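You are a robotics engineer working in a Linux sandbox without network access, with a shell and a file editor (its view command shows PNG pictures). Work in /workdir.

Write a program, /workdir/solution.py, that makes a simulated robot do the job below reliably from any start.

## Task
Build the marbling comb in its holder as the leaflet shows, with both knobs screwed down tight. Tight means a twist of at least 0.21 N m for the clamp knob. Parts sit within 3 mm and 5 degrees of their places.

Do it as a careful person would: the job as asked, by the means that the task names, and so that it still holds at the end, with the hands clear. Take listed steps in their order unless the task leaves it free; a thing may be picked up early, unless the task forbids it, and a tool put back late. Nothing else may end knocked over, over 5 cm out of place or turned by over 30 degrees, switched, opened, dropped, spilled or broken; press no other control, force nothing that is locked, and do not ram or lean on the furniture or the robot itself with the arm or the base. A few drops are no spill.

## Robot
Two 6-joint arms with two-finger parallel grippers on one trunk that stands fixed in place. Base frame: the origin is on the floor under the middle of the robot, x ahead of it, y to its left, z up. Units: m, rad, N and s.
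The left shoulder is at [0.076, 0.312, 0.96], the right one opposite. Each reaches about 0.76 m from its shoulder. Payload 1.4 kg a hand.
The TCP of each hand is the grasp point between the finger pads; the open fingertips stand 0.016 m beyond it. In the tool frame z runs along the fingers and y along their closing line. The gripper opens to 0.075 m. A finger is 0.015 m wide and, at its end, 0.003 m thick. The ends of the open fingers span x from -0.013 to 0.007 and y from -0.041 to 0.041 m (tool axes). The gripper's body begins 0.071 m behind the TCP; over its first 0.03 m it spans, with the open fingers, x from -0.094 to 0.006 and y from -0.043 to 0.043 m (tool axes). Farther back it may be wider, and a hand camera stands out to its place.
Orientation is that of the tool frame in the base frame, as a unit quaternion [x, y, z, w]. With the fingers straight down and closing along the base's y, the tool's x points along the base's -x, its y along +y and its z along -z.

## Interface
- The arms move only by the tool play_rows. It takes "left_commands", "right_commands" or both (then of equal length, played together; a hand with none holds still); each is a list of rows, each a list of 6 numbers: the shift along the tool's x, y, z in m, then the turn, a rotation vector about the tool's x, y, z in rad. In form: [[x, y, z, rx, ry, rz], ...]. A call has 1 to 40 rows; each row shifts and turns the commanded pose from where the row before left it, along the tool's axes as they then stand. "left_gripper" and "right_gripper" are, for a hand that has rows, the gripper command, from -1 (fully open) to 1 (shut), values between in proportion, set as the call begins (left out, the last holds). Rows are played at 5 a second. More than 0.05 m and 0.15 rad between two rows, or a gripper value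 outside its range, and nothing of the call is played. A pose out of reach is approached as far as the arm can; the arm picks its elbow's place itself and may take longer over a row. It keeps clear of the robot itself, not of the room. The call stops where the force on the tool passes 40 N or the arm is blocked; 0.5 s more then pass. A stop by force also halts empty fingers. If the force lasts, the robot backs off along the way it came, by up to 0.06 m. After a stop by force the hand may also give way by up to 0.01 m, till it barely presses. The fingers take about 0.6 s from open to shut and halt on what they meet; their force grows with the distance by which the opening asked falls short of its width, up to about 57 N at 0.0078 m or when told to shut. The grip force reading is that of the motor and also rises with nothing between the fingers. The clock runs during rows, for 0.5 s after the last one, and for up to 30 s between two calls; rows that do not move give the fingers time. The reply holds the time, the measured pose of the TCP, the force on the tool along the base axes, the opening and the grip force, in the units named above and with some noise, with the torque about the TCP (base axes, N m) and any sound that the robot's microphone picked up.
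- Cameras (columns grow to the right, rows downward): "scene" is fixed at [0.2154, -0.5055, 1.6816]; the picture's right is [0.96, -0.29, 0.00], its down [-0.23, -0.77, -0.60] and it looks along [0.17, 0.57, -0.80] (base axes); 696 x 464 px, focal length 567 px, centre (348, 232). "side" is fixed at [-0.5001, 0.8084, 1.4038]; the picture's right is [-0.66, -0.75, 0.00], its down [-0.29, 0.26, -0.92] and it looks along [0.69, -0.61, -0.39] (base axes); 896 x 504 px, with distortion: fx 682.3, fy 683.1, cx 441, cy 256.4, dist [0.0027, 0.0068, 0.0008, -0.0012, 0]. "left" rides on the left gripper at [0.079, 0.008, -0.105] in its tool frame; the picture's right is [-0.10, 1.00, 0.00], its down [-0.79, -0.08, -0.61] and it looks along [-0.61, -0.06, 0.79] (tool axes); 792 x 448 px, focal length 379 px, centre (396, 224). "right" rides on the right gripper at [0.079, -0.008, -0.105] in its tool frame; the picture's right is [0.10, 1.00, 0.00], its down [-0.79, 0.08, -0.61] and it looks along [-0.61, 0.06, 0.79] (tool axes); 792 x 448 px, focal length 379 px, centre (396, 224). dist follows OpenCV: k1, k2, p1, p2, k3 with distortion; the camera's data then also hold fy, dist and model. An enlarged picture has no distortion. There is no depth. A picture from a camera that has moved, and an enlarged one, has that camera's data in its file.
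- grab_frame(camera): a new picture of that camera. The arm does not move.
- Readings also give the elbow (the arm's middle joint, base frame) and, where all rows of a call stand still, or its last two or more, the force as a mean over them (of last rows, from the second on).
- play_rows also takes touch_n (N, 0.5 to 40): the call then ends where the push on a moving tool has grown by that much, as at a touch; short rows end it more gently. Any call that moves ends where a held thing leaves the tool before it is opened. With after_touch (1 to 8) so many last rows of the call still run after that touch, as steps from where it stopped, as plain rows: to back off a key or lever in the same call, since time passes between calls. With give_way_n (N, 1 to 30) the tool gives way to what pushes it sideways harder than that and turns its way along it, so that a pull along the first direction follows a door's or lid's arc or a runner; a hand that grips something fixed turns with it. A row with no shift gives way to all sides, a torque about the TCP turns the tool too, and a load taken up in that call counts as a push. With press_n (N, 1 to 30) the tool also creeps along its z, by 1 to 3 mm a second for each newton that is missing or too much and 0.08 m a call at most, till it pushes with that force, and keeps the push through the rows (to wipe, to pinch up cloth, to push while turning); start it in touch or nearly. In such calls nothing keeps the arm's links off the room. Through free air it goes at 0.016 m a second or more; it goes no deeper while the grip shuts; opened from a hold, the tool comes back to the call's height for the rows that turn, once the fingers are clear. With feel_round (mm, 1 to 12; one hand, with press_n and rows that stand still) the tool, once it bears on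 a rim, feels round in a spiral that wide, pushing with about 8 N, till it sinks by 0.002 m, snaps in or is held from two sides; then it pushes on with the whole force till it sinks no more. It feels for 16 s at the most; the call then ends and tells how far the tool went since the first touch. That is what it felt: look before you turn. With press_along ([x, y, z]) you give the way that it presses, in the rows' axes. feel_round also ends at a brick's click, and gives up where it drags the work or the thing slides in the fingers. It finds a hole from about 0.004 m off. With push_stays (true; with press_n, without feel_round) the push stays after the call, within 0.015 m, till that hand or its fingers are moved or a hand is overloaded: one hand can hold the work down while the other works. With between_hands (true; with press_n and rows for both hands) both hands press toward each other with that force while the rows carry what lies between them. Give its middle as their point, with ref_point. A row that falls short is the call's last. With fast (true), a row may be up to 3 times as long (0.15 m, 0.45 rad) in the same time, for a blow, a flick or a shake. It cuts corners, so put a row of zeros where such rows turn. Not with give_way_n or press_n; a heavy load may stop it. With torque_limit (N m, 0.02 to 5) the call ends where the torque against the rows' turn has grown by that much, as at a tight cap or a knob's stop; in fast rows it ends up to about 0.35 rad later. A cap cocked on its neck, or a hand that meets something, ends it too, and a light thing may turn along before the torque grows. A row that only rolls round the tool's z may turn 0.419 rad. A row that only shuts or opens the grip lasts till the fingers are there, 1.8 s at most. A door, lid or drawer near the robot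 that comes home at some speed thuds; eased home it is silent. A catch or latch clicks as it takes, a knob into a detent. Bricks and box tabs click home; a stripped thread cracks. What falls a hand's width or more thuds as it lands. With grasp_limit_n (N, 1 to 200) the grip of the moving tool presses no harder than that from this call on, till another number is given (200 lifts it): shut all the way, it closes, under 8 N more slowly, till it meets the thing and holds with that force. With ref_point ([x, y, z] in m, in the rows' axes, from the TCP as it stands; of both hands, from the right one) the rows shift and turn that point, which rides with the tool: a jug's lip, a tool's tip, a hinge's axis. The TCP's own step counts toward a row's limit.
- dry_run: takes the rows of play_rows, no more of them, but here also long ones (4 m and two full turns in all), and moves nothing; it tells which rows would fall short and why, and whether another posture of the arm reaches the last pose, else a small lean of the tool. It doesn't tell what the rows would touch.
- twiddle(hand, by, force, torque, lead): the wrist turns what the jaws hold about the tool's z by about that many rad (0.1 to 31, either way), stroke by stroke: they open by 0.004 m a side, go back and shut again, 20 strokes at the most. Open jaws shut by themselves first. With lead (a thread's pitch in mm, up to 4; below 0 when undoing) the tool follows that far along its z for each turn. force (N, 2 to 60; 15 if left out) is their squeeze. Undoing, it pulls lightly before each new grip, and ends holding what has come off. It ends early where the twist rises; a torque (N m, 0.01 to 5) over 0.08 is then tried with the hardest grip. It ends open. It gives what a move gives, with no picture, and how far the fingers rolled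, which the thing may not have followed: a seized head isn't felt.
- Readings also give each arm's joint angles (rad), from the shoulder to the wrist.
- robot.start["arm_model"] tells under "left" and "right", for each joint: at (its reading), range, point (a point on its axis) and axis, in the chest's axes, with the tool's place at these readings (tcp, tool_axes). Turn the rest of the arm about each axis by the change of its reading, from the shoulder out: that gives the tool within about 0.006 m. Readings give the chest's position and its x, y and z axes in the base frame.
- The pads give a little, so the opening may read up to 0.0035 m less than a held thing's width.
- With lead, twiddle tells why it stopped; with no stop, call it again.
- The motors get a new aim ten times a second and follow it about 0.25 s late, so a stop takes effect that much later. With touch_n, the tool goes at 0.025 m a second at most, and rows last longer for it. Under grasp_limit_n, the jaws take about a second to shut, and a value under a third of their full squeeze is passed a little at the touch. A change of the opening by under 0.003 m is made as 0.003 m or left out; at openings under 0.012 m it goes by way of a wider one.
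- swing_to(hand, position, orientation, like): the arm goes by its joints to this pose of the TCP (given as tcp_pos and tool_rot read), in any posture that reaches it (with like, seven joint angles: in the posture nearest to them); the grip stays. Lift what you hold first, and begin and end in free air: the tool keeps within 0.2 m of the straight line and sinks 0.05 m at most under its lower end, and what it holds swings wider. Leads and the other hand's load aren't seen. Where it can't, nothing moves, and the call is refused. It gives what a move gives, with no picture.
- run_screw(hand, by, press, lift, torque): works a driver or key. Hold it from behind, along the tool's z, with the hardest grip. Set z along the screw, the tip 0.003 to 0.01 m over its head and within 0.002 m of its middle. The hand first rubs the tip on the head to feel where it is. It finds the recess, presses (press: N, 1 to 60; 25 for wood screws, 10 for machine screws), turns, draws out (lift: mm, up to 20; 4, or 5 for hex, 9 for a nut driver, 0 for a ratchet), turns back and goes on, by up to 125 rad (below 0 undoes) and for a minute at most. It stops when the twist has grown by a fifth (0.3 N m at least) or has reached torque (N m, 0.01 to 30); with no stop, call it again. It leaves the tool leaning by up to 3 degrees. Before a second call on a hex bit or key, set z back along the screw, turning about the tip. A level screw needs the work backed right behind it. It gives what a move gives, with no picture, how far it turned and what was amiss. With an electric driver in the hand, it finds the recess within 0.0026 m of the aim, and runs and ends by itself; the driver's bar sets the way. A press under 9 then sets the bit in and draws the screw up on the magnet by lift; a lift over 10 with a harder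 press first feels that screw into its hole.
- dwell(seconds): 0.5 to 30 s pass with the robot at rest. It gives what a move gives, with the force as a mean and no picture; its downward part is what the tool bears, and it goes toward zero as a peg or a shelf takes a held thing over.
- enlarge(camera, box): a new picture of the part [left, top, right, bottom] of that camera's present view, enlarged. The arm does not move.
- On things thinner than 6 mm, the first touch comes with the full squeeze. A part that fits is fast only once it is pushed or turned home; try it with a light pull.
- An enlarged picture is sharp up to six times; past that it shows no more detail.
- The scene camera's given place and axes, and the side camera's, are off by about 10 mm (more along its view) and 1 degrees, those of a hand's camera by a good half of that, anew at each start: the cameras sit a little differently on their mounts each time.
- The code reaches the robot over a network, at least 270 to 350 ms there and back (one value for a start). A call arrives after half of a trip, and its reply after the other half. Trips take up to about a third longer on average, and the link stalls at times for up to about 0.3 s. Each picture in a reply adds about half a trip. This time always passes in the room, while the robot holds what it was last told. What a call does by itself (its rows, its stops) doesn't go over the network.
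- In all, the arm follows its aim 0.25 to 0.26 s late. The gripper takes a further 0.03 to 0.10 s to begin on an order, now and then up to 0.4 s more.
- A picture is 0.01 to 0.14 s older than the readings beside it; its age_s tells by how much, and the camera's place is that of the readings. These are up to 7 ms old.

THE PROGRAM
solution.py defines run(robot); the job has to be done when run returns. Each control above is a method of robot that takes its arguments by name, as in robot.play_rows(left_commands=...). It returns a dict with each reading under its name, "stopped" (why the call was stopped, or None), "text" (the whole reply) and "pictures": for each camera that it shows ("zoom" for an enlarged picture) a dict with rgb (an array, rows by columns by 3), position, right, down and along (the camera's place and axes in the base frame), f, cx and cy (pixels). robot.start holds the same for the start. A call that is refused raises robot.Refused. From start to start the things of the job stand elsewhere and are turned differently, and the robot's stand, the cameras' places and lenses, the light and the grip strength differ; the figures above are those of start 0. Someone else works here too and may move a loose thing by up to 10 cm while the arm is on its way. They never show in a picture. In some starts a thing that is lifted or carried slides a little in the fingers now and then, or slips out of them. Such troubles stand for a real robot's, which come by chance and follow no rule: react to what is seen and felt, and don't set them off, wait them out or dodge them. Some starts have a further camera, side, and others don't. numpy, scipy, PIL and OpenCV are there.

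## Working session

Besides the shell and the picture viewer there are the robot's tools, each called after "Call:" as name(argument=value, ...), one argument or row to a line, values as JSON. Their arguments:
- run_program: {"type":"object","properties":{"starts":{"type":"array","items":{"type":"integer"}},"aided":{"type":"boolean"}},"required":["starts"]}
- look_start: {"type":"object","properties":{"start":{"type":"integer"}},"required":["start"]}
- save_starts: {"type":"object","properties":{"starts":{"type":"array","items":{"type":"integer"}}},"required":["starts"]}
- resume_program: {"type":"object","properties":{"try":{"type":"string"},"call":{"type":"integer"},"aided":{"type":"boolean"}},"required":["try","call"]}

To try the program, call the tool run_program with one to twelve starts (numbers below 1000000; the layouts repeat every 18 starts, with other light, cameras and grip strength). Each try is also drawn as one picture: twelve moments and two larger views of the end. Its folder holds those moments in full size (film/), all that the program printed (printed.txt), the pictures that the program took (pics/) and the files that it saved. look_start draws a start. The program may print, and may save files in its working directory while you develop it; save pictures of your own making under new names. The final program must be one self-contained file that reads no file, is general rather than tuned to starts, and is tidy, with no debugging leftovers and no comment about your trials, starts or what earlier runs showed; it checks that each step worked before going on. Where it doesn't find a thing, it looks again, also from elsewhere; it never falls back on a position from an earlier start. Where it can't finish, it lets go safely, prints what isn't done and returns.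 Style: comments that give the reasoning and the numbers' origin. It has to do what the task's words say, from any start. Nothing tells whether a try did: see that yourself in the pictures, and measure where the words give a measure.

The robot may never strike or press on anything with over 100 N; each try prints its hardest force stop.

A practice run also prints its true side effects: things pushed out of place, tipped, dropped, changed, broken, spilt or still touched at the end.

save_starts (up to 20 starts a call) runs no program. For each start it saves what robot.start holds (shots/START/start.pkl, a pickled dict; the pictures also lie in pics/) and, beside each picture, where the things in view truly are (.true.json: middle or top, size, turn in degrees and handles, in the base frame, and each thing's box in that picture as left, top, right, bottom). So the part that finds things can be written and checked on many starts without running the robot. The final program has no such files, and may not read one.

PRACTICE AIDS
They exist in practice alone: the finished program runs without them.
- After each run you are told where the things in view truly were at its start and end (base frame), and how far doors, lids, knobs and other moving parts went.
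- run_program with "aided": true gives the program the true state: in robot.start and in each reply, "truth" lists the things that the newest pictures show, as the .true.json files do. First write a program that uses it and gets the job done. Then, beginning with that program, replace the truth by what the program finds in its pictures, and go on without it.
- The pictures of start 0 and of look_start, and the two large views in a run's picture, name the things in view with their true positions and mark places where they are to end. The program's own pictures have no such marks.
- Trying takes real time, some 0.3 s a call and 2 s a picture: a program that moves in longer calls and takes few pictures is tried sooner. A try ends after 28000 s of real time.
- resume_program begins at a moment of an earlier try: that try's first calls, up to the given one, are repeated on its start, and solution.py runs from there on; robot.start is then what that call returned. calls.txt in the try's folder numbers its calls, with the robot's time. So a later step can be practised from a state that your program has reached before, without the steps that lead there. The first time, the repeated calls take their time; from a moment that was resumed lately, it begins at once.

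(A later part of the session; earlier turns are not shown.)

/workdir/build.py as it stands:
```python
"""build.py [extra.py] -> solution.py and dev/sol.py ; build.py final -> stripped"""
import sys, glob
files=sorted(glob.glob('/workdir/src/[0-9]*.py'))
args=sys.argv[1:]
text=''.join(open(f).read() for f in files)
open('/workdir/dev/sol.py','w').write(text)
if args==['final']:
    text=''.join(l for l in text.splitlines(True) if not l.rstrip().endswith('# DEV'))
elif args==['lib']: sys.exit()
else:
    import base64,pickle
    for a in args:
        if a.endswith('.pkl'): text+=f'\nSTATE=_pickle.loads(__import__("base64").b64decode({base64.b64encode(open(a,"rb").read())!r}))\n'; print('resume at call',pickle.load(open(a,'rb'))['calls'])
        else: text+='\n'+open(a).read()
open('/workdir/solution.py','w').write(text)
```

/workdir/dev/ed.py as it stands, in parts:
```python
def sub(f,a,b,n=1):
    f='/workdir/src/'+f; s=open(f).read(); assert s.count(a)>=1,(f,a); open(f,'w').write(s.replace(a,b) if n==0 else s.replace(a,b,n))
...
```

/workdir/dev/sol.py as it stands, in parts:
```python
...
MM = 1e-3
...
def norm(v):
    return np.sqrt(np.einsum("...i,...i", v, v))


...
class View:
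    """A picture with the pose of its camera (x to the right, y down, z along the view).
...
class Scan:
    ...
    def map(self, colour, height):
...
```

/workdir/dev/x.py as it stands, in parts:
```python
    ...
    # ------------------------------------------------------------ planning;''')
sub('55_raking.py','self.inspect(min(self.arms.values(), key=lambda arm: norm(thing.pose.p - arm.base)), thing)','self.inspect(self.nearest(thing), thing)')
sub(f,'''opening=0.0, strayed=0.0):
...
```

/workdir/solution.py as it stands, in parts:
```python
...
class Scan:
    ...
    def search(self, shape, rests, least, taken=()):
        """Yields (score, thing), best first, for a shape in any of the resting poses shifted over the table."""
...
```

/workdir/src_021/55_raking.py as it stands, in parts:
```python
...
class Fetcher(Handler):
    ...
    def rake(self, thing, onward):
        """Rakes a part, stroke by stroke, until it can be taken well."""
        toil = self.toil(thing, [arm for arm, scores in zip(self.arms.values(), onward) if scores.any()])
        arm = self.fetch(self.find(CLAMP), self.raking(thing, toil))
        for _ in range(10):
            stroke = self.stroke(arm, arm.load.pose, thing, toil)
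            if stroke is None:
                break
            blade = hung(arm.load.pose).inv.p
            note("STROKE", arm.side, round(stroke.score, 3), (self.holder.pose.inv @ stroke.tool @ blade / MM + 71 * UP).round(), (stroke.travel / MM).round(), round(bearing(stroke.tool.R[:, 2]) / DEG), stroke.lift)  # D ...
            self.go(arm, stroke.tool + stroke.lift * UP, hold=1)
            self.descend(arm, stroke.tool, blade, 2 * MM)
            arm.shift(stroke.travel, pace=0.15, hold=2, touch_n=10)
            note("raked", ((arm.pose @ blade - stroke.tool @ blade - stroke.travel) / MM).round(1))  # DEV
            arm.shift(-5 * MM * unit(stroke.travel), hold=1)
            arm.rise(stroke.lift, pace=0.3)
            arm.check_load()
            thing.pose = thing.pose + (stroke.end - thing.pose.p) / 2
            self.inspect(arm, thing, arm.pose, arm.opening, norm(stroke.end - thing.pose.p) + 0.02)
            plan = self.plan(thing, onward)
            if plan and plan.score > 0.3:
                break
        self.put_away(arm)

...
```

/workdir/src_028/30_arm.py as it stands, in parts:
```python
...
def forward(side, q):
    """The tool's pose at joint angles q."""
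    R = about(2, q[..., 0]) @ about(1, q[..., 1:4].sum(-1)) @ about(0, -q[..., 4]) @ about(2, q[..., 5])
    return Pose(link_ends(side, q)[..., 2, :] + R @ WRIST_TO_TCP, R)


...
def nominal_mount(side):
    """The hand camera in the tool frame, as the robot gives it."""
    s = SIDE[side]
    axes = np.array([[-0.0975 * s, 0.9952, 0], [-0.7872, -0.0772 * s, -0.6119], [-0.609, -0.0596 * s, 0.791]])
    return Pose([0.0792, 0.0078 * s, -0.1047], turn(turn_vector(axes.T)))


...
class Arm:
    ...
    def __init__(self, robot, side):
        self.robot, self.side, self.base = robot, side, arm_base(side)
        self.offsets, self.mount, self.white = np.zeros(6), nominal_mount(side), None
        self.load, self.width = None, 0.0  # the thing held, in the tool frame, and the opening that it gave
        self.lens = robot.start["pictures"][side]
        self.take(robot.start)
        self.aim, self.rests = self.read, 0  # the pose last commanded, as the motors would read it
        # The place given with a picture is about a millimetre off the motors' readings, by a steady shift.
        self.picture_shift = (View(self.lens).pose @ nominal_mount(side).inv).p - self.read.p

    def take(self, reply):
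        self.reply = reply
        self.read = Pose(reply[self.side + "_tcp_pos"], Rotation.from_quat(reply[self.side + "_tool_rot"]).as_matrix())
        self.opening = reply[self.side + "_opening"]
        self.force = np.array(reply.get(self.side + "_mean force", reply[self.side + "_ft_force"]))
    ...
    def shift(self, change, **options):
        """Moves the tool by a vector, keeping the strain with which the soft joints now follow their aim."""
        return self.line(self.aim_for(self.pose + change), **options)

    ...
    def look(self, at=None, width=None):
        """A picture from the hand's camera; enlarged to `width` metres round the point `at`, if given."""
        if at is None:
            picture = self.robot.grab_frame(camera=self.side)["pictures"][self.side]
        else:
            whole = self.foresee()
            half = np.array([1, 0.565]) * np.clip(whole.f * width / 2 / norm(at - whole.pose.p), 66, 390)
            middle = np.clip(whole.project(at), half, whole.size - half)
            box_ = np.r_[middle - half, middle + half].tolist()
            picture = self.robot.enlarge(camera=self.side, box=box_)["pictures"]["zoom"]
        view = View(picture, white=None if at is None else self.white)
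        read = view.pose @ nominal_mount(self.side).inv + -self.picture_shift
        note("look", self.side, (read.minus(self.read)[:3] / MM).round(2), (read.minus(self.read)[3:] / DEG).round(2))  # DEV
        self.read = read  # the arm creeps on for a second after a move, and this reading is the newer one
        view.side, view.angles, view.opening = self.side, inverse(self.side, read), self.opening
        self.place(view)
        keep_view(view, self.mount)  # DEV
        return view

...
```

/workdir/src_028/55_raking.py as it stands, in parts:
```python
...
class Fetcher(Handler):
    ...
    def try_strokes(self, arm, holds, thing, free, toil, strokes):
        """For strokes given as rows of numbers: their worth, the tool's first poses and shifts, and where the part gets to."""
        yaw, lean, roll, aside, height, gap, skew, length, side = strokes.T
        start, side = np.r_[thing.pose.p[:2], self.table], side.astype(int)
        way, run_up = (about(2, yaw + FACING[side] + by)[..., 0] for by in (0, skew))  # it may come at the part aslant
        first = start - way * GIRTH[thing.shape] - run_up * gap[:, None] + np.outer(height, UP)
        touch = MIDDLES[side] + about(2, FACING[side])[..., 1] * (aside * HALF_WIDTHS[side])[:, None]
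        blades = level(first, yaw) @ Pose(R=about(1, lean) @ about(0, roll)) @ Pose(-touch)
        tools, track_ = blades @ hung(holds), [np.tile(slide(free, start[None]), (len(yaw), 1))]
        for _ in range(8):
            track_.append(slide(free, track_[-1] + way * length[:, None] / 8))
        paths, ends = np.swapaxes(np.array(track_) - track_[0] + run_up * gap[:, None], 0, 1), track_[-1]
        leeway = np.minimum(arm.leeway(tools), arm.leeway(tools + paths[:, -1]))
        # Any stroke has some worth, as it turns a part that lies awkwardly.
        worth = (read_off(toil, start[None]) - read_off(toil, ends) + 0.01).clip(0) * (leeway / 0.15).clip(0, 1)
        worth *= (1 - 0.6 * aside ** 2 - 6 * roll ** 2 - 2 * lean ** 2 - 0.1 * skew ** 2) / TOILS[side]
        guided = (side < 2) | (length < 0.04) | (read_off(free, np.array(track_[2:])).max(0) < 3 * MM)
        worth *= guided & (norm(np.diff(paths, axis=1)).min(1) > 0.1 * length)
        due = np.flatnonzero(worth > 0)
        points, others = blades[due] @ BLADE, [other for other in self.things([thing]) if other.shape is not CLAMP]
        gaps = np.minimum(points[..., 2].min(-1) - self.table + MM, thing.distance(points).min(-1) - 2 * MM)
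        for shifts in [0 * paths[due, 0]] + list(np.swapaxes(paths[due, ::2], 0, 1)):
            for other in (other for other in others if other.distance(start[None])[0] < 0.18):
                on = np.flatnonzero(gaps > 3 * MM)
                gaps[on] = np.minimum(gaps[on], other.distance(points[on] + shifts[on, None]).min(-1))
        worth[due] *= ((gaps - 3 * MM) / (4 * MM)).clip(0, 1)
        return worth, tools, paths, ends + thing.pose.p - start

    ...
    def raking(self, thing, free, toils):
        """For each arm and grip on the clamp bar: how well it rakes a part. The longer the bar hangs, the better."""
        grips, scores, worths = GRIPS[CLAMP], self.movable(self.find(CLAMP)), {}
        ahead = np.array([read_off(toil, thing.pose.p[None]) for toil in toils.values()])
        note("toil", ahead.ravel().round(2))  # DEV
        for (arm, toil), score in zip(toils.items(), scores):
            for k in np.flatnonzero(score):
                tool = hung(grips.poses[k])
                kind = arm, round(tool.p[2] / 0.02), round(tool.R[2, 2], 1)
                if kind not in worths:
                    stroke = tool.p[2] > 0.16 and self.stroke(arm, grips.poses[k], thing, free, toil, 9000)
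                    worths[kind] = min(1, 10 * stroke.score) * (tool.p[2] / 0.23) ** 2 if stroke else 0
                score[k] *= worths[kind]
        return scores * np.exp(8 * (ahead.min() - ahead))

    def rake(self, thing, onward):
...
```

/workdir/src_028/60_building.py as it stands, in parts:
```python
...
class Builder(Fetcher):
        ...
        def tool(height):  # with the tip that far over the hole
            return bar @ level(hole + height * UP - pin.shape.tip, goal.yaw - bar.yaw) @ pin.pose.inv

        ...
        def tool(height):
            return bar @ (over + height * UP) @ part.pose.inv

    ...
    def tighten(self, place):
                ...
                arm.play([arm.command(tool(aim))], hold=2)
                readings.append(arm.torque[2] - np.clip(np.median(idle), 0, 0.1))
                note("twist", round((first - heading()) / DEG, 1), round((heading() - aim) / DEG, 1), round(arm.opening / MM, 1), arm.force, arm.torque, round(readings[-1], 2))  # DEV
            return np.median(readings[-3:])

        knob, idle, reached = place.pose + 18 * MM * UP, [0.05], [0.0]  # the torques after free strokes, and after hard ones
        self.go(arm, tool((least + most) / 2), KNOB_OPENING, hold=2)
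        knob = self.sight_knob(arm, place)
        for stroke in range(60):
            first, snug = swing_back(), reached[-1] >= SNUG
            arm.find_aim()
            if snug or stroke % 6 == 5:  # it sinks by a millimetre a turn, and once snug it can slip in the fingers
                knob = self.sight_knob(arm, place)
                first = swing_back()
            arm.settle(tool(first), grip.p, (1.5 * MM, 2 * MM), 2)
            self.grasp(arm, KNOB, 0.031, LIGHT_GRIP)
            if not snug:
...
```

```bash
cd /workdir/dev; cat > t83.py <<'E'
from sv import *
import re
np.set_printoptions(precision=2,suppress=True)
for r in sorted(glob.glob('/workdir/runs/028_start*')+glob.glob('/workdir/runs/023_start*')):
    V=pickle.load(open(r+'/views.pkl','rb')); L=[l for l in open(r+'/log.txt') if l.startswith('look ')]
    st=pickle.load(open(r+'/state_survey.pkl','rb'))
    out=r[-12:]
    for side in ('left','right'):
        E=np.array([list(map(float,re.findall(r'\[([^\]]*)\]',l)[0].split())) for l,v in zip(L,V) if v['side']==side])
        R=np.array([forward(side,v['angles']).R for l,v in zip(L,V) if v['side']==side])
        A=np.concatenate([R,np.tile(np.eye(3),(len(R),1,1))],2).reshape(-1,6); y=E.ravel(); w=np.ones(len(y))
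        for _ in range(5): x=np.linalg.lstsq(A*w[:,None],y*w,rcond=None)[0]; w=1/np.sqrt(1+((y-A@x)/0.5)**2)
        out+=f" | {side} med {np.median(norm(E)):.2f} d {x[:3]} c+shift {x[3:]+st['arms'][side]['picture_shift']/MM} shift {st['arms'][side]['picture_shift']/MM}"
    print(out)
E
python t83.py 2>&1 | cut -c1-260; grep -n "def nominal_mount" -A10 ../src/30_arm.py; sed -n 275,300p ../src/30_arm.py; head -c 1500 ../runs/028_start156/calls.txt
```

```text
/023_start72 | left med 0.55 d [-0.12 -0.03  0.13] c+shift [-0.03  0.1  -0.57] shift [-0.    0.42 -0.81] | right med 0.33 d [ 0.03  0.01 -0.03] c+shift [-0.83  0.24  0.18] shift [-0.96  0.21  0.41]
/023_start74 | left med 0.41 d [-0.05 -0.14 -0.15] c+shift [ 0.23  0.13 -0.64] shift [ 0.39  0.16 -0.56] | right med 0.25 d [-0.07  0.05 -0.14] c+shift [0.26 0.86 0.43] shift [0.17 0.82 0.6 ]
/023_start76 | left med 0.48 d [-0.07 -0.14 -0.24] c+shift [ 0.19 -0.19 -0.72] shift [ 0.38 -0.05 -0.46] | right med 0.39 d [-0.16 -0.05 -0.34] c+shift [1.01 0.37 0.15] shift [1.05 0.31 0.24]
/023_start77 | left med 0.29 d [-0.01 -0.01 -0.11] c+shift [-0.09  0.19 -0.63] shift [-0.03  0.29 -0.48] | right med 0.53 d [-0.06  0.13 -0.05] c+shift [-0.72 -0.54  0.37] shift [-0.42 -0.22  0.55]
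/023_start78 | left med 0.34 d [ 0.05 -0.2  -0.03] c+shift [ 0.23  0.09 -0.67] shift [ 0.2  -0.11 -0.49] | right med 0.44 d [ 0.05 -0.05 -0.03] c+shift [-0.09  1.    0.39] shift [0.14 1.14 0.55]
/023_start80 | left med 0.39 d [ 0.09 -0.02 -0.05] c+shift [ 0.14  0.08 -0.44] shift [ 0.04 -0.14 -0.27] | right med 0.30 d [-0.03  0.04 -0.09] c+shift [-0.45  0.63  0.15] shift [-0.36  0.54  0.17]
/023_start81 | left med 0.41 d [ 0.03 -0.22 -0.16] c+shift [ 0.17  0.08 -0.71] shift [ 0.19 -0.03 -0.33] | right med 0.40 d [-0.03 -0.05 -0.12] c+shift [-0.12  0.81  0.19] shift [0.06 0.89 0.22]
/023_start83 | left med 0.29 d [-0.06 -0.16 -0.14] c+shift [-0.16  0.08 -0.58] shift [-0.16 -0.16 -0.5 ] | right med 0.55 d [-0.01 -0.01 -0.18] c+shift [-0.44 -0.7   0.4 ] shift [-0.14 -0.5   0.46]
/023_start85 | left med 0.47 d [-0.1  -0.22 -0.16] c+shift [ 0.1  -0.06 -0.41] shift [ 0.19 -0.31 -0.52] | right med 0.45 d [-0.13  0.04 -0.24] c+shift [0.72 0.17 0.18] shift [1.05 0.23 0.51]
/023_start86 | left med 0.29 d [ 0.02 -0.11 -0.  ] c+shift [ 0.05 -0.02 -0.45] shift [-0.05 -0.13 -0.56] | right med 0.28 d [-0.05 -0.13 -0.17] c+shift [0.09 0.71 0.22] shift [-0.02  0.66  0.46]
/023_start88 | left med 0.43 d [0.07 0.01 0.05] c+shift [ 0.06 -0.1  -0.36] shift [-0.24 -0.24 -0.56] | right med 0.26 d [ 0.05  0.01 -0.13] c+shift [0.44 0.54 0.29] shift [0.23 0.51 0.47]
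/023_start89 | left med 0.54 d [ 0.01 -0.09 -0.08] c+shift [-0.18 -0.01 -0.44] shift [-0.32 -0.25  0.04] | right med 0.39 d [-0.04  0.01 -0.16] c+shift [-0.55 -0.75  0.26] shift [-0.27 -0.75  0.43]
028_start144 | left med 0.46 d [-0.02  0.07 -0.19] c+shift [ 0.2   0.02 -0.38] shift [ 0.51 -0.06 -0.29] | right med 0.27 d [-0.14  0.16 -0.29] c+shift [-0.1   0.6   0.18] shift [-0.17  0.58  0.55]
028_start145 | left med 1.31 d [-1.06  0.01  1.35] c+shift [ 0.13  0.09 -0.49] shift [ 1.38  0.01 -1.89] | right med 0.53 d [-0.09  0.2  -0.25] c+shift [-0.31  0.76  0.22] shift [-0.11  0.64  0.59]
028_start146 | left med 0.35 d [-0.04 -0.05 -0.18] c+shift [-0.21 -0.03 -0.68] shift [-0.2  -0.28 -0.61] | right med 1.36 d [ 1.44 -0.21  0.97] c+shift [-0.31 -0.76  0.36] shift [-1.63 -0.85 -0.72]
028_start147 | left med 0.30 d [-0.01 -0.25 -0.11] c+shift [ 0.02 -0.24 -0.58] shift [-0.06 -0.52 -0.57] | right med 0.42 d [-0.08 -0.16 -0.11] c+shift [ 0.95 -0.2   0.41] shift [ 0.99 -0.04  0.47]
028_start150 | left med 0.22 d [ 0.06 -0.02 -0.04] c+shift [-0.11  0.04 -0.29] shift [-0.13 -0.04 -0.29] | right med 0.43 d [-0.09  0.15 -0.04] c+shift [-0.38 -0.75  0.22] shift [-0.29 -0.91  0.4 ]
028_start151 | left med 0.32 d [-0.07 -0.07 -0.16] c+shift [-0.15  0.07 -0.69] shift [-0.06  0.12 -0.53] | right med 0.25 d [ 0.01  0.04 -0.05] c+shift [-0.68 -0.74  0.43] shift [-0.73 -0.67  0.37]
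028_start152 | left med 0.28 d [ 0.01  0.02 -0.06] c+shift [ 0.05  0.14 -0.47] shift [ 0.07  0.05 -0.53] | right med 0.34 d [-0.02  0.17 -0.2 ] c+shift [-0.43  0.48  0.11] shift [-0.58  0.62  0.46]
028_start154 | left med 0.33 d [-0.   -0.06 -0.  ] c+shift [ 0.02  0.26 -0.65] shift [ 0.19  0.21 -0.59] | right med 0.37 d [-0.03  0.1  -0.11] c+shift [-0.85  0.46  0.27] shift [-0.78  0.61  0.16]
028_start156 | left med 4.14 d [-2.59 -0.33  3.21] c+shift [ 0.09 -0.15 -0.62] shift [ 2.86 -0.21 -3.8 ] | right med 0.54 d [ 0.1  -0.07 -0.12] c+shift [0.84 0.4  0.26] shift [0.46 0.64 0.35]
028_start158 | left med 0.41 d [ 0.14 -0.11  0.03] c+shift [ 0.05  0.06 -0.55] shift [-0.16 -0.29 -0.79] | right med 0.44 d [-0.01 -0.01 -0.14] c+shift [-0.52  0.67  0.16] shift [-0.28  0.75  0.4 ]
028_start159 | left med 0.30 d [ 0.02 -0.05 -0.06] c+shift [-0.15  0.05 -0.46] shift [-0.18 -0.12 -0.48] | right med 0.41 d [-0.01  0.14 -0.13] c+shift [-0.53 -0.7   0.36] shift [-0.49 -0.71  0.65]
028_start176 | left med 0.37 d [ 0.01 -0.02  0.02] c+shift [-0.19 -0.03 -0.38] shift [-0.17 -0.3  -0.37] | right med 0.41 d [ 0.01  0.06 -0.04] c+shift [ 0.07 -0.62  0.25] shift [-0.18 -0.54  0.06]
43:def nominal_mount(side):
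44-    """The hand camera in the tool frame, as the robot gives it."""
45-    s = SIDE[side]
46-    axes = np.array([[-0.0975 * s, 0.9952, 0], [-0.7872, -0.0772 * s, -0.6119], [-0.609, -0.0596 * s, 0.791]])
47-    return Pose([0.0792, 0.0078 * s, -0.1047], turn(turn_vector(axes.T)))
48-
49-
50-# A finger's outline as its own camera sees it, in mm, with y counted outward from the pad.
51-FINGER_OUTLINE = np.array([(-41.5, 0.6, -31.4), (-6.2, -0.4, 13.8), (6.2, -0.2, 15.3), (8.0, 1.8, 13.6),
52-                           (8.3, 6.4, -13.5), (9.1, 21.2, -51.3)])
53-# Slices through a finger: z, far x, near x and thickness.
        points, tangents = (v[::3] for v in outline(views[0], fingers))
        along = unit(views[0].project(points + 1e-4 * tangents) - views[0].project(points))
        outward = 3 * np.c_[along[:, 1], -along[:, 0]]

        def contrast(shifts):
            pixels = views[0].project(points + shifts[:, None])
            steps = [view.brightness(pixels + outward) - view.brightness(pixels - outward) for view in views]
            return np.clip(steps, -0.3, 0.3).mean((0, 2))

        shift, _ = anneal(contrast, [15 * MM] * 3, 1000)
        fit = track(views, fingers.at(Pose(shift)), [5 * MM] * 3 + [0.2 * DEG] * 3, (4, 3, 2))
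        if fit.share > 0.85:
            self.mount = fit.pose.inv @ nominal_mount(self.side)
        for view in views:
            self.place(view)
        note("mount", self.side, fit.share, (self.mount.minus(nominal_mount(self.side)) / [MM, MM, MM, DEG, DEG, DEG]).round(2))  # DEV
        return fit.share > 0.85


class Calibration:
    """The holder's pose and both arms' offsets, fitted to all pictures of the holder so far.

    The motors' readings are degrees off, but by offsets that stay put: with them the tool is known to
    under a millimetre. The unknowns are the holder (x, y, z, yaw) and, for each arm, six joint offsets
    and a small shift of the camera and turn round the TCP, of which the fingers' outline tells little.
    """
1 1.6 s play_rows
2 3.1 s play_rows
3 3.4 s grab_frame
4 6.8 s play_rows
5 7.1 s grab_frame
6 9.6 s play_rows
7 9.9 s grab_frame
8 13.1 s play_rows
9 13.5 s grab_frame
10 17.6 s play_rows
11 17.9 s grab_frame
12 21.2 s play_rows
13 21.6 s grab_frame
14 25.3 s play_rows
15 25.6 s grab_frame
16 28.6 s play_rows
17 28.9 s grab_frame
18 31.6 s play_rows
19 31.9 s grab_frame
20 35.0 s play_rows
21 35.3 s grab_frame
22 36.4 s grab_frame
23 39.5 s play_rows
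24 42.6 s play_rows
25 42.9 s grab_frame
26 45.3 s play_rows
27 45.6 s grab_frame
28 49.0 s play_rows
29 49.4 s grab_frame
30 53.4 s play_rows
31 53.7 s grab_frame
32 57.0 s play_rows
33 57.4 s grab_frame
34 62.2 s play_rows
35 62.5 s grab_frame
36 66.8 s play_rows
37 67.1 s grab_frame
38 69.8 s play_rows
39 70.1 s grab_frame
40 72.5 s play_rows
41 72.9 s grab_frame
42 99.9 s play_rows
43 100.3 s enlarge
44 102.5 s play_rows
45 102.9 s enlarge
46 105.5 s play_rows
47 107.0 s play_rows
48 109.0 s play_rows
49 110.5 s play_rows
50 114.0 s play_rows
51 114.3 s enlarge
52 116.5 s play_rows
53 116.9 s enlarge
54 119.0 s play_rows
55 119.4 s enlarge
56 121.8 s play_rows
57 122.1 s enlarge
58 125.0 s play_rows
59 126.7 s play_rows
60 128.1 s play_rows
61 128.5 s enlarge
62 133.5 s play_rows
63 133.8 s enlarge
64 137.8 s play_rows
65 138.2 s enlarge
66 140.1 s play_rows
67 142.3 s play_rows
68 143.7 s play_rows
69 145.8 s play_rows
70 147.2 s play_rows
71 150.9 s play_rows
72 151.2 s enlarge
73 153.2 s play_rows
74 154.7 s play_rows
75 1
```

```bash
cd /workdir/dev; cat > p1.py <<'E'
from ed import *
sub('30_arm.py','''        # The place given with a picture is about a millimetre off the motors' readings, by a steady shift.
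        self.picture_shift = (View(self.lens).pose @ nominal_mount(side).inv).p - self.read.p
''','''        # The place given with a picture is about a millimetre off the motors' readings, by a steady shift.
        # A greater one means that the camera is given another place on the hand, and that turns with the tool.
        self.given_mount = nominal_mount(side)
        self.picture_shift = (View(self.lens).pose @ self.given_mount.inv).p - self.read.p
        if norm(self.picture_shift) > 1.5 * MM:
            self.given_mount, self.picture_shift = self.given_mount + self.read.R.T @ self.picture_shift, np.zeros(3)
''')
sub('30_arm.py','read = view.pose @ nominal_mount(self.side).inv + -self.picture_shift','read = view.pose @ self.given_mount.inv + -self.picture_shift')
sub('55_raking.py','''        return scores * np.exp(8 * (ahead.min() - ahead))
''','''        scores *= np.exp(8 * (ahead.min() - ahead))
        return scores / np.clip(5 * scores.max(), 1e-9, 1)  # in a corner all strokes gain little, yet the best has to be made
''')
sub('55_raking.py','''        for _ in range(8):
            stroke = self.stroke(arm, arm.load.pose, thing, free, toils[arm])
            if stroke is None:
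''','''        for _ in range(10):
            searches = (self.stroke(arm, arm.load.pose, thing, free, toils[arm]) for _ in range(3))  # a narrow way is easily missed
            stroke = next(filter(None, searches), None)
            if stroke is None:
''')
sub('60_building.py','for stroke in range(60):','for stroke in range(100):  # about eight turns, of which a stroke makes an eighth at least')
E
python p1.py; cd ..; python build.py lib; cd dev; grep -n "def __add__" -A3 ../src/10_geometry.py; cat dry.py | head -120; (time F=13 T=15 timeout 200 python t61.py 14 p 4 -212 -91) 2>&1 | tail -30 | cut -c1-200
```

```text
81:    def __add__(self, shift):
82-        return Pose(self.p + shift, self.R)
83-
84-    def __getitem__(self, index):
"""whole job on a kinematic stand-in, with beliefs taken as true"""
from sv import *
import sol,traceback,os
def dry(L,first=0,last=99,verbose=False,hook=None):
    b,V=work(L); out=[]; st=dict(clock=0,calls=0,strokes=0,worst=(1,''),lee=(1,''),ctx='',looks=0)
    class Rob:
        class Refused(Exception): pass
        def play_rows(s,**k):
            h=[h for h in SIDE if h+'_commands' in k][0]; a=b.arms[h]; rows=np.array(k[h+'_commands']); r=dict(a.reply)
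            assert len(rows)<=40 and norm(rows[:,:3]).max()<=.05 and norm(rows[:,3:]).max()<=.15,rows
            T=a.read; P=[]
            for row in rows: T=T@Pose(row[:3],turn(row[3:])); P.append(T)
            P=Pose([p.p for p in P],[p.R for p in P]); q=inverse(h,P); true=forward(h,q+a.offsets)
            if h+'_gripper' in k: r[h+'_opening']=(1-k[h+'_gripper'])*.0375
            who=[f.name for f in traceback.extract_stack() if f.name not in('play','line','swing','shift','play_rows')][-2:]
            lee=a.leeway(true).min(); st['lee']=min(st['lee'],(round(float(lee),2),who,st['ctx']))
            if 'grasp' not in who:
                gap=b.clearance(a,true,max(r[h+'_opening'],a.width if a.load else 0)).min(); st['worst']=min(st['worst'],(round(float(gap),4),who,st['ctx']))
                if gap<0.001 and verbose: print('GAP',round(gap/MM,1),who,st['ctx'])
            r[h+'_tcp_pos']=T.p; r[h+'_tool_rot']=Rotation.from_matrix(T.R.copy()).as_quat(); r['stopped']=None; r['text']=''
            st['clock']+=.2*len(rows)+.9; st['calls']+=1; r['clock']=st['clock']
            if 'torque_limit' in k:
                st['strokes']+=1
                if st['strokes']%3==0: r['stopped']='torque'; T=P[0]; r[h+'_tcp_pos']=T.p; r[h+'_tool_rot']=Rotation.from_matrix(T.R.copy()).as_quat()
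            r[h+'_torque']=[0,0,1.0 if "twist" in who and st['strokes'] and st["strokes"]%3==0 and len(rows)==3 else 0]
            return r
    for a in b.arms.values():
        a.robot=Rob(); a.read=a.aim=a.command(spot(a.side,0.28,0.43,0.98,10,12)); a.opening=0.0
        a.reply=dict(a.reply,**{a.side+'_opening':0.0})
    def look(a,at=None,width=None): st['clock']+=.6; st['looks']+=1; v=a.foresee(); v.number=0; return v
    def grasp(s,arm,shape,width,squeeze): arm.play([],width-.5*MM,hold=3); arm.width=arm.opening
    def inspect(s,arm,thing,near=None,opening=0.0,strayed=0.0):
        if strayed:
            if on_head(thing) and thing.shape is not KNOB: thing.pose=Pose(thing.pose.p+2*MM*UP,LYING[thing.shape][6].R); st['end']=st['end']+2*MM*UP
            for _ in range(50):
                thing.pose=Pose(st['end']+RANDOM.normal(size=3)*[1,1,0]*(.004 if thing.shape is KNOB else .012)*(_<49),about(2,RANDOM.uniform(-1,1))@thing.pose.R)
                if min(o.distance(thing.pose@thing.shape.skin).min() for o in s.things([thing]))>0: break
        real(s,arm,thing,near,opening,strayed)
    def stroke(s,*a,**k):
        r=realstroke(s,*a,**k)
        if r: st['end']=r.end
        return r
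    def note(*a):
        if a[0]=='STEP': st['ctx']=f'{a[1]}'
        if verbose and a[0] in('viewpoint','PLAN','STROKE','ROOM','STEP','TROUBLE','face','meeting','toil'): print(*a)
        if a[0]=='PLAN' and (a[3]<.5 or a[-1] is not None): out.append(f'{st["ctx"]}:{a[1][:5]}{a[2][0]}{a[3]}'+('>' if a[-1] is not None else ''))
        if a[0]=='STROKE': out.append(f'~{a[1][0]}{a[2]}')
        if a[0]=='ROOM': out.append(f'T{a[2]}:{a[4]-a[3]}')
        if a[0]=='TROUBLE':
            out.append(f'!!{st["ctx"]} {a[1]} '+'/'.join(f.name for f in traceback.extract_tb(a[1].__traceback__)[1:])); st['b']=b
            if os.environ.get('STOP'): pickle.dump(dict(arms={h:(x.read,x.aim,x.opening,x.load and (x.load.shape.name,x.load.pose),x.width) for h,x in b.arms.items()},loose=[(t.shape.name,t.pose) for t in b.loose],fitted=[(t.shape.name,t.pose) for t in b.fitted],at_work=[x.side for x in b.at_work]),open(f'/workdir/v/stop{L}.pkl','wb')); raise SystemError
    real,realstroke=Handler.inspect,Fetcher.stroke
    sol.note=note; sol.keep=lambda *a:0; sol.checkpoint=lambda *a:0; Arm.look=look; Builder.grasp=grasp; Builder.inspect=inspect; Builder.stroke=stroke
    sol.locate=lambda views,thing,*a,**k:Fit(thing.pose,1.,100,1.,None); sol.colour_match=lambda v,p,*a,**k:np.ones(p.p.shape[:-1]) if p.p.ndim>1 else 1.0; sol.anneal=lambda f,s,*a,**k:(np.zeros(len(s)),0)
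    b.survey=lambda:0; b.find_things=lambda v:0; sol.FIRST[0]=first
    b.review=lambda place:Builder.review(b,place) if place.shape in THICKNESS or place in b.fitted else None
    if os.environ.get('SEED'): sol.RANDOM.bit_generator.state=np.random.default_rng(int(os.environ['SEED'])).bit_generator.state
    places=list(PLACES0)
    for shape,at in places[:first]:
        b.loose.remove(b.find(shape)); b.fitted.append(Thing(shape,b.holder.pose@Pose(np.array(at)*MM)))
    sol.PLACES=places[:last]; t0=time.time()
    if hook: hook(b,st)
    try: left=b.build(); b.withdraw()
    except SystemError: left='stopped'
    except Exception: left=traceback.format_exc()[-700:]
    print(L,left or 'ok',f'{st["clock"]:.0f}s {st["calls"]}c {st["looks"]}v cpu{time.time()-t0:.0f}',' '.join(out),'GAP',st['worst'],'LEE',st['lee'],flush=True)
    return b
PLACES0=list(PLACES)
if __name__=='__main__':
    import os
    sol.print=lambda *a:0
    for L in map(int,sys.argv[1:]): dry(L,int(os.environ.get('F',0)),int(os.environ.get('T',99)),bool(os.environ.get('VV')))

def reload(L):
    b,V=work(L); d=pickle.load(open(f'/workdir/v/stop{L}.pkl','rb')); S={x.name:x for x in vars(sol).values() if isinstance(x,Shape)}; T=lambda t:t and Thing(S[t[0]],t[1])
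    for h,(r,aim,o,l,w) in d['arms'].items(): a=b.arms[h]; a.read,a.aim,a.opening,a.load,a.width=r,aim,o,T(l),w
    b.loose=list(map(T,d['loose'])); b.fitted=list(map(T,d['fitted'])); b.at_work={b.arms[h] for h in d['at_work']}
    return b
leaflet [112.   0. -67.] holder [ 0.624 -0.057  0.81 ]
STEP 13 guide peg 0.0 1
viewpoint right 802 0.83
toil [0.61 0.31]
viewpoint right 1820 0.58
PLAN clamp bar right 0.2 [-0.  40.  19.3] [ 127. -127.   -0.] None
STROKE right 0.004 [ 125. -269.    4.] [-61.  64.   0.] -30 0.035 to [  64. -187.]
viewpoint right 1045 0.23
STROKE right 0.023 [ 72. -97.   7.] [-17. -82.   0.] -9 0.09 to [  52. -210.]
viewpoint right 1059 0.41
STROKE right 0.036 [  82. -208.    7.] [-37. -25.   0.] 26 0.09 to [  31. -225.]
viewpoint right 1161 0.45
STROKE right 0.048 [  91. -214.    8.] [-136.   -8.    0.] 2 0.09 to [ -55. -227.]
viewpoint right 1722 0.39
STROKE right 0.023 [   1. -221.    9.] [-81.  20.   0.] -25 0.09 to [ -95. -208.]
viewpoint right 1763 0.61
viewpoint right 1762 0.96
PLAN guide peg right 0.64 [11.3288 -0.      5.2827] [  0. 115.   0.] [ 0.4701 -0.4395  0.7585]
viewpoint right 1890 0.83
PLAN guide peg right 0.8 [-9.5756 -0.      8.0348] [  -0. -130.   -0.] None
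STEP 14 guide peg 185.19999999999987 75
viewpoint left 1516 0.95
PLAN guide peg left 0.41 [-11.0876  -0.       5.7719] [  -0. -118.   -0.] None
14 ok 227s 87c 22v cpu113 13:clampr0.2 ~r0.004 ~r0.023 ~r0.036 ~r0.048 ~r0.023 13:guider0.64> 14:guidel0.41 GAP (0.0038, ['descend', 'settle'], '13') LEE (0.15, ['fetch', 'rake'], '13')

real	1m54.744s
user	1m16.786s
sys	0m2.140s
```

```bash
cd /workdir; for s in 158 145 147 151 154 159 146 152 144 150; do echo "== $s"; awk '/^ROOM/{printf "%s | ", $0; n=0} /^twist/{a[n++%3]=$NF} /^seated knob/{print "last twists", a[0],a[1],a[2], "|", $0}' runs/028_start$s/log.txt | cut -c1-170; grep -ci "crack\|thud" runs/028_start$s/log.txt; done; grep "^mount" runs/028_start{156,145,146,159}/log.txt; cat runs/028_start158/printed.txt | tail -5; ls runs/028_start158/film
```

```text
== 158
ROOM right 45 -37 59 | last twists 0.37 0.45 0.14 | seated knob 0.98 202 0 [-0.6  0.1 -0.3 -0.1 -0.1 14. ]
ROOM left 55 -69 24 | last twists 0.34 0.35 0.43 | seated knob 0.91 214 0 [-0.9 -0.2  0.1 -0.  -0.3  2.6]
0
== 145
ROOM right 55 -24 69 | last twists 0.55 0.6 0.28 | seated knob 0.91 193 0 [-0.4 -0.7 -0.5  0.2 -0.4 18.6]
ROOM left 45 -57 36 | last twists 0.42 0.26 0.35 | seated knob 0.95 196 0 [-0.9 -0.2  0.2  0.  -0.1 18.6]
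0
== 147
ROOM right 50 -26 67 | last twists 0.25 0.41 0.42 | seated knob 0.98 205 0 [ 0.1 -0.  -0.6  0.2 -0.4 -6.3]
ROOM left 45 -62 34 | last twists 0.18 0.66 0.96 | seated knob 0.97 201 0 [  0.1  -0.3  -0.5  -0.1  -0.5 -10.5]
0
== 151
ROOM right 55 -47 89 | last twists 0.49 0.36 0.34 | seated knob 0.97 203 0 [-0.6  0.6 -0.4  0.1 -0.7 16.8]
ROOM left 45 -85 52 | last twists 0.47 0.81 0.69 | seated knob 0.93 193 0 [-0.1 -0.1  0.1  0.4  0.4  4. ]
0
== 154
ROOM right 55 -38 55 | last twists 0.5 0.52 0.3 | seated knob 0.93 196 0 [ 0.2  0.4 -0.7  0.1 -0.1  2.5]
ROOM left 75 -69 24 | last twists 0.35 0.43 0.34 | seated knob 0.92 178 0 [-1.1  0.  -0.1 -0.   0.3  4.3]
0
== 159
ROOM right 45 -31 62 | last twists 0.32 0.44 0.38 | seated knob 0.98 202 0 [-1.2 -0.7  0.  -0.1 -0.3 20.2]
ROOM left 50 -66 27 | last twists 0.47 0.41 0.32 | seated knob 0.99 205 0 [ 0.   0.2 -0.  -0.   0.1 18.3]
0
== 146
ROOM right 45 -60 80 | last twists 0.49 0.47 0.34 | seated knob 0.88 182 0 [-0.9 -0.3  0.2  0.  -0.5 14.5]
ROOM left 45 -75 21 | last twists 0.37 0.35 0.23 | seated knob 0.93 215 0 [ 0.3  0.1  1.3 -0.2 -0.  25.2]
0
== 152
ROOM right 45 -23 73 | last twists 0.46 0.26 0.45 | seated knob 0.92 190 0 [-0.6 -0.5  0.1  0.2 -0.5 22.8]
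ROOM left 45 -79 58 | last twists 0.41 0.39 0.34 | seated knob 0.98 203 0 [-1.4 -0.4  0.4  0.1 -0.3 30.1]
0
== 144
ROOM right 45 -49 88 | last twists 0.43 0.32 0.37 | seated knob 0.94 216 0 [-0.6 -0.4  0.8  0.1 -0.5 29.9]
ROOM left 50 -86 50 | last twists 0.35 0.33 0.36 | seated knob 0.95 198 0 [-1.8 -1.8  0.4  0.  -0.3 17.6]
0
== 150
ROOM right 45 -30 63 | last twists 0.47 0.47 0.33 | seated knob 0.89 185 0 [-1.1 -0.6  0.  -0.1 -0.2 18.6]
ROOM left 45 -64 29 | last twists 0.32 0.42 0.46 | seated knob 0.96 222 0 [-0.1 -0.7 -0.2 -0.  -0.5 26.3]
0
runs/028_start156/log.txt:mount left 0.9786096256684492 [12.58  0.24 -7.58 -0.25  0.33  0.06]
runs/028_start156/log.txt:mount right 0.9732620320855615 [-7.34  2.05 -0.04  0.06  0.21 -0.09]
runs/028_start145/log.txt:mount left 0.983957219251337 [  4.04   0.86 -13.57   0.19  -0.09  -0.07]
runs/028_start145/log.txt:mount right 0.9786096256684492 [-2.24  2.26  5.85  0.35 -0.03  0.02]
runs/028_start146/log.txt:mount left 0.9786096256684492 [ 1.36 -2.27 -1.56  0.14  0.45 -0.06]
runs/028_start146/log.txt:mount right 0.983957219251337 [  2.73   0.92 -13.33   0.55   0.23  -0.3 ]
runs/028_start159/log.txt:mount left 0.9786096256684492 [-0.5   0.28 -7.58 -0.07  0.3   0.03]
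runs/028_start159/log.txt:mount right 0.9732620320855615 [-4.08  2.24  1.14 -0.41 -0.15  0.11]
The comb is built and both knobs are tight.
00_0s.png
01_57s.png
02_127s.png
03_231s.png
04_363s.png
05_561s.png
06_823s.png
07_1015s.png
08_1280s.png
09_1662s.png
10_2048s.png
11_2512s.png
```

```bash
cd /workdir; python build.py final; cat > dev/lint.py <<'E'
import ast,builtins,collections,re,symtable
src=open('/workdir/solution.py').read(); tree=ast.parse(src)
uses=collections.Counter([n.id for n in ast.walk(tree) if isinstance(n,ast.Name) and isinstance(n.ctx,ast.Load)]+[n.attr for n in ast.walk(tree) if isinstance(n,ast.Attribute) and isinstance(n.ctx,ast.Load)])
top=symtable.symtable(src,'s','exec'); glob={s.get_name() for s in top.get_symbols() if s.is_assigned() or s.is_imported() or s.is_namespace()}
print('unused globals',[g for g in glob if not uses[g]])
print('unused defs',[n.name for n in ast.walk(tree) if isinstance(n,ast.FunctionDef) and not uses[n.name] and not n.name.startswith('__')])
print('unread attrs',{n.attr for n in ast.walk(tree) if isinstance(n,ast.Attribute) and isinstance(n.ctx,ast.Store) and not uses[n.attr]})
def walk(t):
    for s in t.get_symbols():
        if s.is_global() and s.is_referenced() and s.get_name() not in glob and not hasattr(builtins,s.get_name()): print('UNDEFINED',s.get_name(),t.get_name())
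    for c in t.get_children(): walk(c)
walk(top)
for f in ast.walk(tree):
    if isinstance(f,ast.FunctionDef):
        loads={n.id for n in ast.walk(f) if isinstance(n,ast.Name) and isinstance(n.ctx,ast.Load)}
        un={n.id for n in ast.walk(f) if isinstance(n,ast.Name) and isinstance(n.ctx,ast.Store)}|{a.arg for a in f.args.args}
        un-=loads|{'_','self'}
        if un: print('unused in',f.name,un)
for i,l in enumerate(src.splitlines(),1):
    if re.search(r'(#|""").*\b(trial|run \d|start \d|starts|tried|debug|DEV|layout|TODO)',l,re.I) or re.search(r'\bopen\(|pickle|note\(|print\(',l): print(i,l.strip()[:170])
print(len(src.splitlines()),'lines; longest',max(map(len,src.splitlines())))
E
python dev/lint.py; sed -n 1,40p solution.py; cd dev; python t50.py 028 2>&1 | tail -3; cat t50.py | head -30
```

```text
unused globals ['_']
unused defs []
unread attrs set()
unused in hides {'margin', 'eye'}
unused in edges {'eye'}
121 """Least squares on residuals given in standard deviations (those beyond 3 count ever less).
1392 if not self.loose:  # the cork starts on the rack's far half
2456 print(f"Trouble: {trouble}.")
2494 print("Not fitted: " + ", ".join(left) if left else "The comb is built and both knobs are tight.")
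2494 lines; longest 153
import collections
import contextlib
import functools
import itertools

import cv2
import numpy as np
from scipy.ndimage import map_coordinates
from scipy.spatial import cKDTree
from scipy.spatial.transform import Rotation

cv2.setNumThreads(1)

MM = 1e-3
DEG = np.pi / 180
UP = np.array([0.0, 0.0, 1.0])
SIDE = {"left": 1, "right": -1}


class Trouble(Exception):
    """A step did not work; the caller looks again and tries anew."""


# ---------------------------------------------------------------- geometry

def unit(v):
    v = np.asarray(v, float)
    return v / np.maximum(norm(v), 1e-12)[..., None]


def norm(v):
    return np.sqrt(np.einsum("...i,...i", v, v))


def turn(vector):
    """Rotation matrices of rotation vectors."""
    vector = np.asarray(vector, float)
    matrices = Rotation.from_rotvec(vector.reshape(-1, 3)).as_matrix()
    return matrices.reshape(vector.shape + (3,))

import re,glob,sys,numpy as np,cv2
runs=sys.argv[1]; S=[]
for f in sorted(glob.glob(f'/workdir/runs/{runs}_start*/log.txt')):
    cur=None
    for l in open(f):
        if l.startswith('ROOM'): cur=[]; S.append((f.split('start')[1].split('/')[0]+l.split()[1][0],cur)); base=0; last=0
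        if l.startswith(('stroke','twist','over')) and cur is not None:
            v=[float(x) for x in re.findall(r'-?\d+\.?\d*',l)]
            if l.startswith('stroke'): base+=last; last=v[1]; cur.append((base+last,v[9],v[3],0))
            else: last=v[0]; cur.append((base+last,v[8],v[2],1+l.startswith('over')))
W,H=460,230; ims=[]
for n,c in S:
    if len(c)<8: continue
    c=np.array(c); im=np.full((H,W,3),255,np.uint8); x=(c[:,0]-c[-1,0])*1.2+W-20
    for t in (0,.2,.4,.6): cv2.line(im,(0,int(H-30-t*300)),(W,int(H-30-t*300)),(200,200,200))
    for a in range(0,400,45): cv2.line(im,(int(W-20-a*1.2),0),(int(W-20-a*1.2),H),(230,230,230))
    for X,(a,t,o,k) in zip(x,c):
        cv2.circle(im,(int(X),int(H-30-t*300)),3 if k==0 else 2,[(0,0,255),(0,0,0),(255,0,255)][int(k)],-1); cv2.circle(im,(int(X),int(60-(o-28.5)*15)),1,(255,100,0),-1)
    cv2.putText(im,f'{n} {c[-1,0]:.0f}',(5,15),0,.5,(0,100,0),1); ims.append(cv2.copyMakeBorder(im,1,1,1,1,0))
while len(ims)%3: ims.append(ims[0]*0)
cv2.imwrite('/workdir/v/k.png',np.vstack([np.hstack(ims[i:i+3]) for i in range(0,len(ims),3)]))
```

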